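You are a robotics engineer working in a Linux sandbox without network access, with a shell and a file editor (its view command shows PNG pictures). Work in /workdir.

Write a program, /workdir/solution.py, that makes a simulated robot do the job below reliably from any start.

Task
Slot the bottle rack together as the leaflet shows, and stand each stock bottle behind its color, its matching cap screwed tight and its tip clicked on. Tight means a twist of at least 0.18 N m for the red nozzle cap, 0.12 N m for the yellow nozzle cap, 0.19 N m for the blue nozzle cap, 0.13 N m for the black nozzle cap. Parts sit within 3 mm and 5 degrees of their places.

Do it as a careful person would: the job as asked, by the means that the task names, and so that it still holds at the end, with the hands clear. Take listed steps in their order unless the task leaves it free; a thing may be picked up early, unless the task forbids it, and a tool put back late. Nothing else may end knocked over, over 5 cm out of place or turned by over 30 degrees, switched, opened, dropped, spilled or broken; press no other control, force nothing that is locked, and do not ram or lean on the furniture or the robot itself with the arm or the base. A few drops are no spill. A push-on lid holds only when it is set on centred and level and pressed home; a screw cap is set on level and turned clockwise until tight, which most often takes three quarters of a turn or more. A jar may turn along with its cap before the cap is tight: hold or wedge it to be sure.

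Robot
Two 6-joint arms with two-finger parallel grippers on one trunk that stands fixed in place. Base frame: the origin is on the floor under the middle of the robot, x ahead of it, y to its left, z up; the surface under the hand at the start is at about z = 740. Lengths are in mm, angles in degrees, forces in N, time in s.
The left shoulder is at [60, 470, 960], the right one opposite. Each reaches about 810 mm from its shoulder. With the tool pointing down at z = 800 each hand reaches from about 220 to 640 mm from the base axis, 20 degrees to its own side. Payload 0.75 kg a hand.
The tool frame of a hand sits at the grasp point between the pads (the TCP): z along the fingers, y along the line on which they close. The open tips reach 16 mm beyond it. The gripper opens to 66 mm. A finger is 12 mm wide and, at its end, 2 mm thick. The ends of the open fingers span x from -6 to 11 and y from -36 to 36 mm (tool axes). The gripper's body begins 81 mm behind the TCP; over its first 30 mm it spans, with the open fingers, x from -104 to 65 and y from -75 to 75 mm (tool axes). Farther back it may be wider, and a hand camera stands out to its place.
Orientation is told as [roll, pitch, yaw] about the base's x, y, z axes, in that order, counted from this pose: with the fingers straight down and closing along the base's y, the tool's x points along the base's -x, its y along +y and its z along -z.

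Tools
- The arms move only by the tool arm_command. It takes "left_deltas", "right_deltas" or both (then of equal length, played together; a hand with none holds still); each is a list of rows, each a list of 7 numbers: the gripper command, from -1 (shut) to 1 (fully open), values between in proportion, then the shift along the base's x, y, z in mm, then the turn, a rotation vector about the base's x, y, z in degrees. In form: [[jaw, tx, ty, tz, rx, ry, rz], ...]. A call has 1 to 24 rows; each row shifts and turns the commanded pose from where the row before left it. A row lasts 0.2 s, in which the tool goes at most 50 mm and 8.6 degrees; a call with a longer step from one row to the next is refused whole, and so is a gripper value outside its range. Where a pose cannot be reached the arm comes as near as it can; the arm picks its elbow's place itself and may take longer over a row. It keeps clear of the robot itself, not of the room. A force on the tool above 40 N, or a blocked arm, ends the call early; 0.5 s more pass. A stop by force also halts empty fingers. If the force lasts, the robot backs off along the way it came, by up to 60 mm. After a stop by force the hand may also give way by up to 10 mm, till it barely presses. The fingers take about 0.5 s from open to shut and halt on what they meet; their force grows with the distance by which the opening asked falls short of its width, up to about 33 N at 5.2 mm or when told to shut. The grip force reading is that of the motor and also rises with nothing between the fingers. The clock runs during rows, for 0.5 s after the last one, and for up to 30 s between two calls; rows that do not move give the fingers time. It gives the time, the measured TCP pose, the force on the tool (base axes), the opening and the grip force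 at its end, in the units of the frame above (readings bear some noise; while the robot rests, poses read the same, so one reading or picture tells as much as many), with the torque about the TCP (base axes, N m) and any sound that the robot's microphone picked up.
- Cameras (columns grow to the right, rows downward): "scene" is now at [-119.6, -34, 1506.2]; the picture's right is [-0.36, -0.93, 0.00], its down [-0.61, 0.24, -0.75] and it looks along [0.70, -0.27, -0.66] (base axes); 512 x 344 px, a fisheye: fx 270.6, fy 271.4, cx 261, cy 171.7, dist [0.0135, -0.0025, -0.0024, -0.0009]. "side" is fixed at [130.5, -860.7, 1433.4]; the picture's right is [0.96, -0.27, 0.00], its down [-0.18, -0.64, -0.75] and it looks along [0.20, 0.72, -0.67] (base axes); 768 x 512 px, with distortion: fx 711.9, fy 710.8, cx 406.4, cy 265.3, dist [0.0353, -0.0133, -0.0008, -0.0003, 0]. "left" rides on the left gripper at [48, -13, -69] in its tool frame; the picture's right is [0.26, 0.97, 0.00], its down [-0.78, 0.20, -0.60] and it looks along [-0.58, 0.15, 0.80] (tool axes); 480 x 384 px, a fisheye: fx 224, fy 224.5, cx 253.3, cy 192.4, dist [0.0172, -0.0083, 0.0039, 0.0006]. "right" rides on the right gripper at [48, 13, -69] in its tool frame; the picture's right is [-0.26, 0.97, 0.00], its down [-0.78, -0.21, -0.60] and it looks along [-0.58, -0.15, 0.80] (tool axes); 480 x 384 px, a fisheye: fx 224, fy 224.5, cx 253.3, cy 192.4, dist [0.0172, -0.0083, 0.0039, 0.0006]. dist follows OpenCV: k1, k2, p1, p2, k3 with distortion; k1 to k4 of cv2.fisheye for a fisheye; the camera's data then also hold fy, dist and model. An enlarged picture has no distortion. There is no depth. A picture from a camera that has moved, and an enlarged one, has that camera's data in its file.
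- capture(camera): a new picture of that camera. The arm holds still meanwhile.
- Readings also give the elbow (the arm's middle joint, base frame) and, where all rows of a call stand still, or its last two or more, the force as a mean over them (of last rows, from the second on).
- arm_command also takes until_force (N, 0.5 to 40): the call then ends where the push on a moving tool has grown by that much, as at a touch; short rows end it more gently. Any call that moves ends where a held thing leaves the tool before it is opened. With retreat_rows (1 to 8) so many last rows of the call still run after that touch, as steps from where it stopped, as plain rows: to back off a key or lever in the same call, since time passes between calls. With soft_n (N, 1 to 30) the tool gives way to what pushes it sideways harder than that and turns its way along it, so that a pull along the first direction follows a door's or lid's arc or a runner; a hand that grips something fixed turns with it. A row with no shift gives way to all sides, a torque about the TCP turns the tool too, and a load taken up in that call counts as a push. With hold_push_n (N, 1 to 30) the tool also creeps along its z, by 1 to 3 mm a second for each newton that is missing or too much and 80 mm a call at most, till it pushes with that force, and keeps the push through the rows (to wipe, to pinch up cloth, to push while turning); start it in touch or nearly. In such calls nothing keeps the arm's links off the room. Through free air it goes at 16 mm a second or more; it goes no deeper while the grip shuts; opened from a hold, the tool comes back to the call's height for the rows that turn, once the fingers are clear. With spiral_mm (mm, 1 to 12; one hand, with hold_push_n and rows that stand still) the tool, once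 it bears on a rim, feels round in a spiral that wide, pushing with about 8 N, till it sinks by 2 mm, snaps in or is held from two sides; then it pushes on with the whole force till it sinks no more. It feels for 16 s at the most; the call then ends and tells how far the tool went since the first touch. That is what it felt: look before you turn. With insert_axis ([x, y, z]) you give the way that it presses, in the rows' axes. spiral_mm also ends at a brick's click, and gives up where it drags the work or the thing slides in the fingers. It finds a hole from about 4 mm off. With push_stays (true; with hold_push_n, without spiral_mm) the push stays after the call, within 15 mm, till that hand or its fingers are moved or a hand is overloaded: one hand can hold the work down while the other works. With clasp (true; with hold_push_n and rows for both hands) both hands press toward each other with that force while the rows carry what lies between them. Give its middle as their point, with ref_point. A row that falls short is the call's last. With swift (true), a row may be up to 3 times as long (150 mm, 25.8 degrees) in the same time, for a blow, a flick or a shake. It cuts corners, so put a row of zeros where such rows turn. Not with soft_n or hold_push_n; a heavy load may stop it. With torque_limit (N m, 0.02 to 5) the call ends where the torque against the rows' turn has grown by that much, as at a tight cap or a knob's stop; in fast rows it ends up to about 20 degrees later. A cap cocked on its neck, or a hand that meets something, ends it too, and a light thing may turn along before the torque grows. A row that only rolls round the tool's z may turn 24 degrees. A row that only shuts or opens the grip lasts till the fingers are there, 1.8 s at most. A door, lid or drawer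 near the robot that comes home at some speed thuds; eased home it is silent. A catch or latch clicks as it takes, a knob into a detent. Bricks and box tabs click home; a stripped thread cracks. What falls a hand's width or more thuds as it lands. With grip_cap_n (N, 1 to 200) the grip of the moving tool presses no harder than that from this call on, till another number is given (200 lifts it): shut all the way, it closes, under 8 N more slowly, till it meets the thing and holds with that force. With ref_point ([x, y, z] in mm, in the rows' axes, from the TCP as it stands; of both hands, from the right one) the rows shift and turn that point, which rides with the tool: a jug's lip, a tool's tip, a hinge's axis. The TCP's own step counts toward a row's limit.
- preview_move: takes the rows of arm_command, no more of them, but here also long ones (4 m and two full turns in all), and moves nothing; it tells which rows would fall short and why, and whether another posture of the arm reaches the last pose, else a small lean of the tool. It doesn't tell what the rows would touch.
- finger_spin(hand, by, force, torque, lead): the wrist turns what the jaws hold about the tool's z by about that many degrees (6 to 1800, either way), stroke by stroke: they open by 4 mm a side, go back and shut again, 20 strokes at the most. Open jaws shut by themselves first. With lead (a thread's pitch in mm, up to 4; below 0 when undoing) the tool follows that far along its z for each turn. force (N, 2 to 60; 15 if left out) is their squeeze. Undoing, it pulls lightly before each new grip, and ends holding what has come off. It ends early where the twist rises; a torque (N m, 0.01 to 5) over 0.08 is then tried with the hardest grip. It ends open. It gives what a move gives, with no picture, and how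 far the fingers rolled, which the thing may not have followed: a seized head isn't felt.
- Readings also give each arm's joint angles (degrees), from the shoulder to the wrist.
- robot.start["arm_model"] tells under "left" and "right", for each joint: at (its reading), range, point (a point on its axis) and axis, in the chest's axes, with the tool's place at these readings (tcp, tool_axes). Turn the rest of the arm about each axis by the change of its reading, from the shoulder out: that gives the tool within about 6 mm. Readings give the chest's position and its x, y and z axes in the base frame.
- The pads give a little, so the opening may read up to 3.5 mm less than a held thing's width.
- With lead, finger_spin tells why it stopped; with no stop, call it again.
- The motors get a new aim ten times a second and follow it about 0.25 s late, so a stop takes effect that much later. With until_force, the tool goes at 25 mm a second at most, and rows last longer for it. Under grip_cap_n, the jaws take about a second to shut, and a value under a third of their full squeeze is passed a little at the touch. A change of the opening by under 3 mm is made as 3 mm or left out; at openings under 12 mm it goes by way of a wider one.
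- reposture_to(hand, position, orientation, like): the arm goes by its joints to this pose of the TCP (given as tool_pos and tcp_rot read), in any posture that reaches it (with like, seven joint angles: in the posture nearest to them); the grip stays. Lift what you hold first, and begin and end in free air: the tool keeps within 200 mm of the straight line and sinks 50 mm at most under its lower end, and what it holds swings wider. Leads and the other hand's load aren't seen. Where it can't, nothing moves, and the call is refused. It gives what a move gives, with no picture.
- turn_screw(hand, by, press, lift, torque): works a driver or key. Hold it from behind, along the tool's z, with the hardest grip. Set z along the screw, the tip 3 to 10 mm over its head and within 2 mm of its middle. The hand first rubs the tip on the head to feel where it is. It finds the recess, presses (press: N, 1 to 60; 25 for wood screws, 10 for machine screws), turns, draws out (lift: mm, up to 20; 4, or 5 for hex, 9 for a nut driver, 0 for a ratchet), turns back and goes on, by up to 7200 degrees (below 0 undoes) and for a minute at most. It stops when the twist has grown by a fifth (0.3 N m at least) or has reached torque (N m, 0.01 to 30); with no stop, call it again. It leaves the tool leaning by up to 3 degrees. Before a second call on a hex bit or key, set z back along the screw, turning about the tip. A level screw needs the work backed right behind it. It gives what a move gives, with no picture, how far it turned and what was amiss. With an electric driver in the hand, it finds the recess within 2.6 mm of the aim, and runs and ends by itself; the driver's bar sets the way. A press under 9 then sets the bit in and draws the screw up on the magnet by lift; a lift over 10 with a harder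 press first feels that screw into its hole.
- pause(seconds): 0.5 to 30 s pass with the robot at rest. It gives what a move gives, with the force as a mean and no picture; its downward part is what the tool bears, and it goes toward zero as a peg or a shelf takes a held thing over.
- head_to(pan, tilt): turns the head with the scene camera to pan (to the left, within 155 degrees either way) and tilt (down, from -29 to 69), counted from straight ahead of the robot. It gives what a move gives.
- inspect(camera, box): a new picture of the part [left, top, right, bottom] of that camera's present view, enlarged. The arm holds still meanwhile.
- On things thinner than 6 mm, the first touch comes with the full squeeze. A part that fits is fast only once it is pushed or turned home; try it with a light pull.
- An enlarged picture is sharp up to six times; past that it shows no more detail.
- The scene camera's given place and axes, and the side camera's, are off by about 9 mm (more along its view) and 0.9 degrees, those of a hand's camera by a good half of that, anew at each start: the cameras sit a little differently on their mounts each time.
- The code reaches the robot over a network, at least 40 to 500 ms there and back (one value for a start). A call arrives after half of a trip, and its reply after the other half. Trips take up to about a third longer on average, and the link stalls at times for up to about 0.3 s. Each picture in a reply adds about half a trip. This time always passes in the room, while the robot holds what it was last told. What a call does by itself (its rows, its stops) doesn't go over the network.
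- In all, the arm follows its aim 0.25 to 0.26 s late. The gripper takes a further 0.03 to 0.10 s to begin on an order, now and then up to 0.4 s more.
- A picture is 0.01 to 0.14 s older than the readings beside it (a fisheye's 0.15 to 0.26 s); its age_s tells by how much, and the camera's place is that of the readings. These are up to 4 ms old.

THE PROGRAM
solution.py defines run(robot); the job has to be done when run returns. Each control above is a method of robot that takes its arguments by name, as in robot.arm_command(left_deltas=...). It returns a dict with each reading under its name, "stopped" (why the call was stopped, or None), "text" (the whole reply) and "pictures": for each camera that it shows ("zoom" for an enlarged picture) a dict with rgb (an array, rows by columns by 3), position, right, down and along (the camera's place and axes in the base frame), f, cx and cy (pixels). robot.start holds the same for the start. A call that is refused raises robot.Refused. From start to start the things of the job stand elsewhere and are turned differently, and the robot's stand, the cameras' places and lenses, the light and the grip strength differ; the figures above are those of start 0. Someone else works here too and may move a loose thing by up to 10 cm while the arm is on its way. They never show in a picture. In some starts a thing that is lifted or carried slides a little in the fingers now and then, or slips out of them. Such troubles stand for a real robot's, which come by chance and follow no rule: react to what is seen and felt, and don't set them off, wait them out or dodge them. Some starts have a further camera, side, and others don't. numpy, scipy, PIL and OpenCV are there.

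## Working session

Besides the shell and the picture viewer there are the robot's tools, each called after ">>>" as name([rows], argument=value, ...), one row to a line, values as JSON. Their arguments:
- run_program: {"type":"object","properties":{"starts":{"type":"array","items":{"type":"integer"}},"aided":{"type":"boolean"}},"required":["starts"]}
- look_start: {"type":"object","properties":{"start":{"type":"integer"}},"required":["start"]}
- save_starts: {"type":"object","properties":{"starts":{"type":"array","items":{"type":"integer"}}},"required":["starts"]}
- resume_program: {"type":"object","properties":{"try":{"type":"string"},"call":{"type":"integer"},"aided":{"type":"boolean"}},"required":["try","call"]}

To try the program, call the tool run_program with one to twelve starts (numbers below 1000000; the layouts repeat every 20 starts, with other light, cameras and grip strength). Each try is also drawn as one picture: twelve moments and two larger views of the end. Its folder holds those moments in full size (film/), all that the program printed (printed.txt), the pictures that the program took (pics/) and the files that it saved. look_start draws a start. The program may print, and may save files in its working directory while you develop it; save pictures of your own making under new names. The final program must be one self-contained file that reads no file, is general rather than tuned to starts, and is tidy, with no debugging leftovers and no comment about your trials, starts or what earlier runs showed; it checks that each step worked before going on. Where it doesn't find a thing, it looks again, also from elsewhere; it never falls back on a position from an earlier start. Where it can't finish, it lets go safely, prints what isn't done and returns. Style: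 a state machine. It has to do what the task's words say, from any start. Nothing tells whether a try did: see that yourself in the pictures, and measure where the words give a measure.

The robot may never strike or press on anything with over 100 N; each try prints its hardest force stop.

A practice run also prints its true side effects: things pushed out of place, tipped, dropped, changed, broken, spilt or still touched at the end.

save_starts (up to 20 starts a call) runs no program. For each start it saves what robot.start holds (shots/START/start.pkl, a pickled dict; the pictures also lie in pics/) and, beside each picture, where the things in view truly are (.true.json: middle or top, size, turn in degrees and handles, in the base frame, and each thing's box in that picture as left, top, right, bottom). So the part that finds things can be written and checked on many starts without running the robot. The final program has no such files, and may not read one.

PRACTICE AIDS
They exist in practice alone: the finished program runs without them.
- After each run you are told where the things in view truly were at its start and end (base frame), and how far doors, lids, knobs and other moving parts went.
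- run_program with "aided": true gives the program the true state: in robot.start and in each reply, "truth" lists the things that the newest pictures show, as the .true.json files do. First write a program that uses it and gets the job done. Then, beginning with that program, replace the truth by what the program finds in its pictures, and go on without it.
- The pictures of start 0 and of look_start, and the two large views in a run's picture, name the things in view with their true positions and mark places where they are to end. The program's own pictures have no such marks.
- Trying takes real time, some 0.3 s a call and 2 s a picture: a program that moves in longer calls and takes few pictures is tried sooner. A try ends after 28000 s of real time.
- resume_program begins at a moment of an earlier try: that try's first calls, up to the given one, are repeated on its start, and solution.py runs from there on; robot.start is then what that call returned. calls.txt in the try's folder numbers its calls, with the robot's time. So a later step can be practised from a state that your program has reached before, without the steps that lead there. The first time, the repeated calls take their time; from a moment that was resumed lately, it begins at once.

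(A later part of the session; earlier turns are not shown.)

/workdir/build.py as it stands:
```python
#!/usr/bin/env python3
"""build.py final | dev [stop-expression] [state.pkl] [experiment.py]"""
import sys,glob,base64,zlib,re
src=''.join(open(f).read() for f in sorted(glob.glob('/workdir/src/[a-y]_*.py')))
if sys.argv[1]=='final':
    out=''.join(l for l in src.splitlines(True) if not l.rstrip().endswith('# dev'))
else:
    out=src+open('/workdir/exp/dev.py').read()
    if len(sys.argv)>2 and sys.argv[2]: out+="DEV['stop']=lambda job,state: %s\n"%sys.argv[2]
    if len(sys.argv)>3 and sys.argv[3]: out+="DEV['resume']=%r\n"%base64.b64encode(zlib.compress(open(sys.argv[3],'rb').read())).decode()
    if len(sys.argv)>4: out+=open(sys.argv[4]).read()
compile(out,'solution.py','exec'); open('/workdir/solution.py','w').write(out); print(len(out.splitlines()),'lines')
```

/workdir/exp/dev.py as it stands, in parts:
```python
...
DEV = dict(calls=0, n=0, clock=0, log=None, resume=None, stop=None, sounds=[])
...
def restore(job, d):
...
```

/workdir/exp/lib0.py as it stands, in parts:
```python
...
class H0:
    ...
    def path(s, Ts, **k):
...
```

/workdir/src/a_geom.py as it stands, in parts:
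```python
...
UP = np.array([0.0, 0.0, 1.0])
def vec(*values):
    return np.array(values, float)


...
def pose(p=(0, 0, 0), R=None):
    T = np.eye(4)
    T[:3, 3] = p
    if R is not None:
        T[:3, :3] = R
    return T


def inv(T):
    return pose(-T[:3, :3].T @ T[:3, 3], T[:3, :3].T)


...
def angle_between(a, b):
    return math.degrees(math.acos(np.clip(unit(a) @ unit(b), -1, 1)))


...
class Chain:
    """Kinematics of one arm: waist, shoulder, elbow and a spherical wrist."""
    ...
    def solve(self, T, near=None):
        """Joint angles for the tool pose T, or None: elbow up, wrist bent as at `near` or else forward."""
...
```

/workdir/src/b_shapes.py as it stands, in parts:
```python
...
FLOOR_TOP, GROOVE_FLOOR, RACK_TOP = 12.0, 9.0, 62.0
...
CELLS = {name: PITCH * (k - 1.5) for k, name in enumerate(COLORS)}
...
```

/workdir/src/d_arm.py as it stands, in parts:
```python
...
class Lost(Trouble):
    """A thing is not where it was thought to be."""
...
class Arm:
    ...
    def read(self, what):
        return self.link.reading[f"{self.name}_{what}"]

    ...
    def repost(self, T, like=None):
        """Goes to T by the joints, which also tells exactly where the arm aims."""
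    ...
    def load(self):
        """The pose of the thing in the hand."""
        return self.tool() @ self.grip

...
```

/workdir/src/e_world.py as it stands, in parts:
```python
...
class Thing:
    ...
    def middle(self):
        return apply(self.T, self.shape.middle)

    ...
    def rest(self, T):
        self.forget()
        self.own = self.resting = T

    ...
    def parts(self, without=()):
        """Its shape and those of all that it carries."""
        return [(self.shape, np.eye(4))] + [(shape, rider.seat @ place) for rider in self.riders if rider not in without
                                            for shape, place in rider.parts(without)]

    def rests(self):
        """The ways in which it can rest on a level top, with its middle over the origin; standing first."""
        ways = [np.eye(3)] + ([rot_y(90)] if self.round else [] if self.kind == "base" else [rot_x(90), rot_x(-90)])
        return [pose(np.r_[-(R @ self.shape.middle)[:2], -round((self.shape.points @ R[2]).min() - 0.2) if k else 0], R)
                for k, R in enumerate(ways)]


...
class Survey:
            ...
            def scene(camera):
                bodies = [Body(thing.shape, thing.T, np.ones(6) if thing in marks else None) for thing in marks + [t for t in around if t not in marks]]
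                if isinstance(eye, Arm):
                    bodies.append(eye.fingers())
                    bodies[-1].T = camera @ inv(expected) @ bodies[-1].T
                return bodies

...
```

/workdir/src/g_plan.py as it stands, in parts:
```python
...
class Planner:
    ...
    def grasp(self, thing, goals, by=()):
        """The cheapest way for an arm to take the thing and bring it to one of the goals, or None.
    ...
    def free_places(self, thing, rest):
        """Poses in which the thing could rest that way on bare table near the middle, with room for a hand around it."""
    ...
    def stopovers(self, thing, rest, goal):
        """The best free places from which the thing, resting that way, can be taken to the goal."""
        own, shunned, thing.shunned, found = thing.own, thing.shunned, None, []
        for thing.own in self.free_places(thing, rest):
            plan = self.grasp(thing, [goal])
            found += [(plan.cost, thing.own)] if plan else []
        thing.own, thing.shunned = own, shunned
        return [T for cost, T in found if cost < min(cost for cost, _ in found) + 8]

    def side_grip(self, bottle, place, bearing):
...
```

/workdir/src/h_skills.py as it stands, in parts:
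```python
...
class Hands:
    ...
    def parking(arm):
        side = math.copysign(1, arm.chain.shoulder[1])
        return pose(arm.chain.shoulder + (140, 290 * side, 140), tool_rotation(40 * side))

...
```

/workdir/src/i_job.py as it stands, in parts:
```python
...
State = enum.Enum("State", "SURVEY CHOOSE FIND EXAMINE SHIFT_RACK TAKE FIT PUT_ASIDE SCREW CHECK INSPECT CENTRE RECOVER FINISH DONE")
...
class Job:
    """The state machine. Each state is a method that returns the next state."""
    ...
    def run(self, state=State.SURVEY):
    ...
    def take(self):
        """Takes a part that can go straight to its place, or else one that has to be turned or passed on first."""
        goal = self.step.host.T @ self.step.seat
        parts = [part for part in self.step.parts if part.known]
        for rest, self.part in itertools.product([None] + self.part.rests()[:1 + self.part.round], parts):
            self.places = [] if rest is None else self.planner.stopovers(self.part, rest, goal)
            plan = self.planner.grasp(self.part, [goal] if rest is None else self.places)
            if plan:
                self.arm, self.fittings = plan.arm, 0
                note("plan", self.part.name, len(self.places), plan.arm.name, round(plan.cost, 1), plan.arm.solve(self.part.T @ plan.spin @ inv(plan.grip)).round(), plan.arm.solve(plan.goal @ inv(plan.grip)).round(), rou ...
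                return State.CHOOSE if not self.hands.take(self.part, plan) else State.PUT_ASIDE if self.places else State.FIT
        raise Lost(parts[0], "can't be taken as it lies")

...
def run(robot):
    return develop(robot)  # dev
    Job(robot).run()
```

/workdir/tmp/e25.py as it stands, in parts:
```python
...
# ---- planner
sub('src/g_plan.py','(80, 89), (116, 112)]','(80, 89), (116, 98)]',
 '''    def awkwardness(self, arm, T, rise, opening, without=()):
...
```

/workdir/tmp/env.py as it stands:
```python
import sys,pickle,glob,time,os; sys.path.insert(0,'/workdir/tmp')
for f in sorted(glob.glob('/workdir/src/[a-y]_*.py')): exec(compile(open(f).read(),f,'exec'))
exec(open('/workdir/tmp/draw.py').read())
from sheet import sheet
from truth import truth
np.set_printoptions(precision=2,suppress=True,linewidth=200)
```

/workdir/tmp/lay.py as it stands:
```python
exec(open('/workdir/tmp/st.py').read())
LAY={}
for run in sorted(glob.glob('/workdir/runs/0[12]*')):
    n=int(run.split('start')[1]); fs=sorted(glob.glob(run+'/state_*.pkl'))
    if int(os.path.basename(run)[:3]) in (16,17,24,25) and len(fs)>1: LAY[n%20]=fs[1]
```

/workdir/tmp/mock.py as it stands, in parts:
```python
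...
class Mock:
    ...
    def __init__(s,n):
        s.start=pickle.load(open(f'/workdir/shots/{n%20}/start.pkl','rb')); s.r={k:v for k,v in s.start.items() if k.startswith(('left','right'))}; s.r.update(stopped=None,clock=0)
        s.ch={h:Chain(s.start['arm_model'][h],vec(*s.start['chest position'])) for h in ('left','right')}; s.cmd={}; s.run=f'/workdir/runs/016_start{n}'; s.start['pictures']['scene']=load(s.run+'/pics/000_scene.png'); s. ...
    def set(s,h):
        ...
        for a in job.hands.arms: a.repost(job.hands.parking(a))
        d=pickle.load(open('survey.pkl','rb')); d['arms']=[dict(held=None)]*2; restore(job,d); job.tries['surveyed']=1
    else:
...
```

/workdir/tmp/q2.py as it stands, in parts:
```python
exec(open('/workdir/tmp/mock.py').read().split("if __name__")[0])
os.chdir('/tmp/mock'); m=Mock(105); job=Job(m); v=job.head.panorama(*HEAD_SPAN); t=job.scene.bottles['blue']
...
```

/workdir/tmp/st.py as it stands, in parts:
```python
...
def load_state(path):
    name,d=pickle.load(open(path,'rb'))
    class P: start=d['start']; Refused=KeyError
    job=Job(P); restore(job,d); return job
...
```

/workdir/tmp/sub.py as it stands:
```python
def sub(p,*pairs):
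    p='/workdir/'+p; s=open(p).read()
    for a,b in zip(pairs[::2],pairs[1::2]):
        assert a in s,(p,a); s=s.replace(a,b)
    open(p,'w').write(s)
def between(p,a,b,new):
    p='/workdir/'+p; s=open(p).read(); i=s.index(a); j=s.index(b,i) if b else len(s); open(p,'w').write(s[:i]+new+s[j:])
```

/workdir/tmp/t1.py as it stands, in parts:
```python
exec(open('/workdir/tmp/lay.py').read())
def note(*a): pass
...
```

```bash
cd /workdir && export OMP_NUM_THREADS=1 OPENBLAS_NUM_THREADS=1 && cat > tmp/mock2.py <<'E'
"""mock2.py layout... : kinematic mock from the surveyed state of a real run"""
__name__='x'
exec(open('/workdir/tmp/mock.py').read())
_t=open('/workdir/tmp/lay.py').read().split('\n',1)[1]; exec(_t)
class M2(Mock):
    def __init__(s,d):
        s.start=d['start']; s.r={k:v for k,v in s.start.items() if k.startswith(('left','right'))}; s.r.update(stopped=None,clock=0)
        s.ch={h:Chain(s.start['arm_model'][h],vec(*s.start['chest position'])) for h in ('left','right')}; s.cmd={}
for n in map(int,sys.argv[1:]):
    os.makedirs(f'/tmp/mock/L{n}',exist_ok=True); os.chdir(f'/tmp/mock/L{n}'); DEV.update(log=None,calls=0,start=None)
    _,d=pickle.load(open(LAY[n],'rb')); m=M2(d); job=m.job=Job(m); t0=time.time()
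    for a in job.hands.arms: a.repost(job.hands.parking(a))
    d['arms']=[dict(held=None)]*2; restore(job,d); job.tries['surveyed']=1
    print('##',n,[t.name for t in job.scene.things if not t.known],[t.name for t in job.scene.known if not t.stands])
    try: job.run(State.CHOOSE)
    except Exception: print(traceback.format_exc()[-700:])
    print('clock',round(m.r['clock']),'calls',DEV['calls'],'cpu',round(time.time()-t0),flush=True)
E
(timeout 550 python tmp/mock2.py 4 3 > tmp/a.txt 2>&1 &  timeout 550 python tmp/mock2.py 8 18 2 > tmp/b.txt 2>&1; wait); cut -c1-200 tmp/a.txt tmp/b.txt | uniq -c | head -50
```

```text
      1 ## 4 [] ['red tip', 'blue tip']
      1 Trouble: the red bottle can't be taken as it lies
      1 ll last):
      1   File "/workdir/tmp/mock2.py", line 15, in <module>
      1     try: job.run(State.CHOOSE)
      1          ~~~~~~~^^^^^^^^^^^^^^
      1   File "/workdir/src/i_job.py", line 25, in run
      1     state = getattr(self, state.name.lower())()
      1   File "/workdir/src/i_job.py", line 135, in find
      1     view = self.head.panorama(*HEAD_SPAN)
      1   File "/workdir/src/d_arm.py", line 267, in panorama
      1     whole = View(self.link.call("capture", camera="scene")["pictures"]["scene"])
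      1                  ~~~~~~~~~~~~~~^^^^^^^^^^^^^^^^^^^^^^^^^^^
      1   File "/workdir/src/d_arm.py", line 40, in call
      1     reply = getattr(self.robot, control)(**arguments)
      1   File "<string>", line 20, in capture
      1 AttributeError: 'M2' object has no attribute 'run'
      1 
      1 clock 393 calls 209 cpu 18
      1 <string>:16: UserWarning: Gimbal lock detected. Setting third angle to zero since it is not possible to uniquely determine all angles.
      1 ## 3 [] ['red tip', 'black tip']
      1 The rack is together and filled.
      1 clock 1141 calls 516 cpu 26
      1 ## 8 [] ['yellow tip', 'black tip']
      1 The rack is together and filled.
      1 clock 1190 calls 518 cpu 26
      1 <string>:16: UserWarning: Gimbal lock detected. Setting third angle to zero since it is not possible to uniquely determine all angles.
      1 ## 18 [] ['red tip']
      1 The rack is together and filled.
      1 clock 1171 calls 511 cpu 20
      1 ## 2 ['divider'] ['red tip']
      1 ll last):
      1   File "/workdir/tmp/mock2.py", line 15, in <module>
      1     try: job.run(State.CHOOSE)
      1          ~~~~~~~^^^^^^^^^^^^^^
      1   File "/workdir/src/i_job.py", line 25, in run
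      1     state = getattr(self, state.name.lower())()
      1   File "/workdir/src/i_job.py", line 135, in find
      1     view = self.head.panorama(*HEAD_SPAN)
      1   File "/workdir/src/d_arm.py", line 267, in panorama
      1     whole = View(self.link.call("capture", camera="scene")["pictures"]["scene"])
      1                  ~~~~~~~~~~~~~~^^^^^^^^^^^^^^^^^^^^^^^^^^^
      1   File "/workdir/src/d_arm.py", line 40, in call
      1     reply = getattr(self.robot, control)(**arguments)
      1   File "<string>", line 20, in capture
      1 AttributeError: 'M2' object has no attribute 'run'
      1 
      1 clock 278 calls 155 cpu 5
```

```bash
cd /workdir && export OMP_NUM_THREADS=1 OPENBLAS_NUM_THREADS=1 && grep -E "plan|rack" /tmp/mock/L4/log.txt | cut -c1-150; cat > tmp/t2.py <<'E'
exec(open('/workdir/tmp/st.py').read())
f=sorted(glob.glob('/tmp/mock/L4/state_*.pkl'))[-1]
name,d=pickle.load(open(f,'rb')); d['start']=pickle.load(open('/workdir/runs/025_start164/state_0036.pkl','rb'))[1]['start']; pickle.dump((name,d),open('/tmp/x.pkl','wb'))
job=load_state('/tmp/x.pkl'); sc=job.scene; P=job.planner
b=sc.bottles['red']
if not b.known: b.rest(load_state('/workdir/runs/025_start164/state_0036.pkl').scene.bottles['red'].T)
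print({c:t.middle.round() for c,t in sc.bottles.items()}, sc.base.T[:3,3])
goal=sc.base.T@pose((CELLS['red'],0,FLOOR_TOP)); print('goal',goal[:3,3])
fp=P.free_places(b,b.rests()[0]); print([T[:2,3].tolist() for T in fp])
print('to free', P.grasp(b,fp) and P.grasp(b,fp).cost)
own=b.own
for T in fp:
    b.own=T; p=P.grasp(b,[goal]); print(T[:2,3],p and (round(p.cost),p.arm.name))
b.own=own
E
python tmp/t2.py
```

```text
[36 0] rack left [450. 100. 740.] -135.00000000000003 8.328154293265035 228.36708015495728 1102.7791373543364
[49 28] plan divider 0 left 7.1 [13. 38. 85. -0. 57. 17.] [ 32.  55.  52.  -0.  74. -13.] 0
[73 82] plan divider 0 left 5.5 [ 7. 35. 89. -0. 55. 11.] [38. 52. 57. -0. 71. -7.] 0
[97 136] plan divider 0 left 12.7 [ 7. 59. 44. -3. 65. 12.] [43. 43. 76.  0. 49. -2.] 12
[121 191] plan divider 0 left 4.9 [ 0. 34. 91. -0. 54.  4.] [49. 51. 58. -0. 70.  4.] 0
[145 246] plan divider 0 left 10.5 [ 2. 57. 49. -1. 63.  6.] [56. 44. 73. -3. 51. 13.] 12
[169 302] plan rail 0 left 1.8 [-8. 52. 59. -0. 69. -4.] [ 47.  42.  76.  -0.  61. -88.] 0
[197 364] STATE TAKE stand the red bottle in the rack 
[197 364] STATE RECOVER stand the red bottle in the rack the red bottle can't be taken as it lies
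[200 369] STATE FIND stand the red bottle in the rack 
{'red': array([ 670., -185.,  801.]), 'yellow': array([ 585., -185.,  801.]), 'blue': array([ 671., -285.,  801.]), 'black': array([ 586., -269.,  801.])} [450. 100. 740.]
goal [510.46 160.46 752.  ]
[[495.0, -60.0], [540.0, -15.0], [540.0, -60.0], [345.0, 195.0], [585.0, 0.0], [585.0, -45.0], [600.0, 45.0], [375.0, 240.0], [420.0, 270.0], [375.0, 285.0]]
to free 13.361188556809454
[495. -60.] (14, 'left')
[540. -15.] (12, 'left')
[540. -60.] (17, 'left')
[345. 195.] (0, 'left')
[585.   0.] (15, 'left')
[585. -45.] None
[600.  45.] (14, 'left')
[375. 240.] (0, 'left')
[420. 270.] (0, 'left')
[375. 285.] (0, 'left')
```

```bash
cd /workdir && export OMP_NUM_THREADS=1 OPENBLAS_NUM_THREADS=1 && python - <<'E'
import sys; sys.path.insert(0,'tmp')
from sub import *
sub('src/g_plan.py','''        """The best free places from which the thing, resting that way, can be taken to the goal."""''','''        """The free places from which the thing, resting that way, can be taken to the goal: the best, and all."""''',
'''        return [T for cost, T in found if cost < min(cost for cost, _ in found) + 8]
''','''        return [T for cost, T in found if cost < min(cost for cost, _ in found) + 8], [T for _, T in found]
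''')
between('src/i_job.py','''        for rest, self.part in itertools.product([None]''','''        raise Lost(parts[0]''','''        for rest, self.part in itertools.product([None] + self.part.rests()[:1 + self.part.round], parts):
            for self.places in [[]] if rest is None else filter(None, self.planner.stopovers(self.part, rest, goal)):
                plan = self.planner.grasp(self.part, self.places or [goal])
                if plan:
                    self.arm, self.fittings = plan.arm, 0
                    note("plan", self.part.name, len(self.places), plan.arm.name, round(plan.cost, 1), plan.width, plan.arm.solve(self.part.T @ plan.spin @ inv(plan.grip)).round(), plan.arm.solve(plan.goal @ inv(plan.grip)).round(), round(angle_between(plan.grip[:3, 2], -UP)))  # dev
                    return State.CHOOSE if not self.hands.take(self.part, plan) else State.PUT_ASIDE if self.places else State.FIT
''')
E
(timeout 550 python tmp/mock2.py 4 0 1 5 6 7 9 > tmp/a.txt 2>&1 &  timeout 550 python tmp/mock2.py 11 12 13 14 15 16 19 > tmp/b.txt 2>&1; wait); cat tmp/a.txt tmp/b.txt | grep -v "Gimbal\|^  \|^$" | cut -c1-200  | uniq -c | head -60; grep -E "plan|side" /tmp/mock/L4/log.txt | tail -n +7 | cut -c1-60 | tr '\n' ';'
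```

```text
      1 ## 4 [] ['red tip', 'blue tip']
      1 The rack is together and filled.
      1 clock 1334 calls 572 cpu 43
      1 ## 0 [] ['black tip']
      1 The rack is together and filled.
      1 clock 1157 calls 509 cpu 21
      1 ## 1 [] ['red tip', 'yellow tip']
      1 The rack is together and filled.
      1 clock 1142 calls 507 cpu 23
      1 ## 5 [] ['yellow tip']
      1 The rack is together and filled.
      1 clock 1160 calls 511 cpu 24
      1 ## 6 [] ['blue tip']
      1 The rack is together and filled.
      1 clock 1173 calls 514 cpu 22
      1 ## 7 [] []
      1 The rack is together and filled.
      1 clock 1165 calls 513 cpu 18
      1 ## 9 [] []
      1 The rack is together and filled.
      1 clock 1199 calls 521 cpu 19
      1 ## 11 [] ['blue tip']
      1 The rack is together and filled.
      1 clock 1177 calls 515 cpu 30
      1 ## 12 [] ['yellow tip']
      1 The rack is together and filled.
      1 clock 1168 calls 514 cpu 22
      1 ## 13 [] ['blue tip']
      1 The rack is together and filled.
      1 clock 1173 calls 515 cpu 23
      1 ## 14 [] []
      1 The rack is together and filled.
      1 clock 1199 calls 519 cpu 26
      1 ## 15 ['red bottle'] []
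      1 ll last):
      1 AttributeError: 'M2' object has no attribute 'run'
      1 clock 396 calls 206 cpu 8
      1 ## 16 [] ['red tip', 'blue tip', 'black tip']
      1 The rack is together and filled.
      1 clock 1158 calls 511 cpu 22
      1 ## 19 ['divider'] ['yellow tip', 'black tip']
      1 ll last):
      1 AttributeError: 'M2' object has no attribute 'run'
      1 clock 282 calls 157 cpu 4
[197 364] plan red bottle 9 right 13.4 26.0 [26. 52. 51. -6.;[212 401] plan red bottle 0 left 11.8 46.8 [45. 59. 46. -0. ;[230 448] plan yellow bottle 0 right 19.2 46.8 [ 41.  54.  5;[248 494] plan blue bottle 0 right 8.6 46.8 [16. 51. 57.  2.;[263 529] plan black bottle 0 right 3.2 46.8 [21. 41. 74. -2;[278 564] plan red cap 4 right 3.0 32.4 [32. 38. 94. -1. 33.;[291 593] plan red cap 0 left 21.3 32.4 [52. 66. 47. -9. 28.;[309 640] plan yellow cap 0 right 18.3 32.4 [   9.   61.   5;[326 684] plan blue cap 0 right 9.1 32.4 [  26.   60.   54. ;[341 720] plan black cap 0 right 5.2 32.4 [ 22.  35.  99.  1;[355 752] side False [310.  20. 892.] 8 [ 63.  15. 139.   0.;[389 847] side False [310.  20. 892.] 8 [ 63.  15. 139.   0.;[421 932] side False [310.  20. 892.] 8 [ 63.  15. 139.   0.;[453 1018] side True [390.  40. 797.] 23 [  29.   62.   64. ;[483 1093] plan red tip 3 right 18.5 12.5 [ 44.  30. 127. -7;[500 1136] plan red tip 0 left 3.9 12.5 [66. 59. 54. -4. 42.;[517 1180] plan yellow tip 0 right 18.1 12.5 [30. 58. 63.  0;[534 1225] plan blue tip 0 right 12.3 12.5 [ 50.  59.  62. -;[549 1262] plan black tip 0 right 5.9 12.5 [ 39.  35.  99.  ;
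```

```bash
cd /workdir && ./build.py dev
```

```text
2696 lines
```

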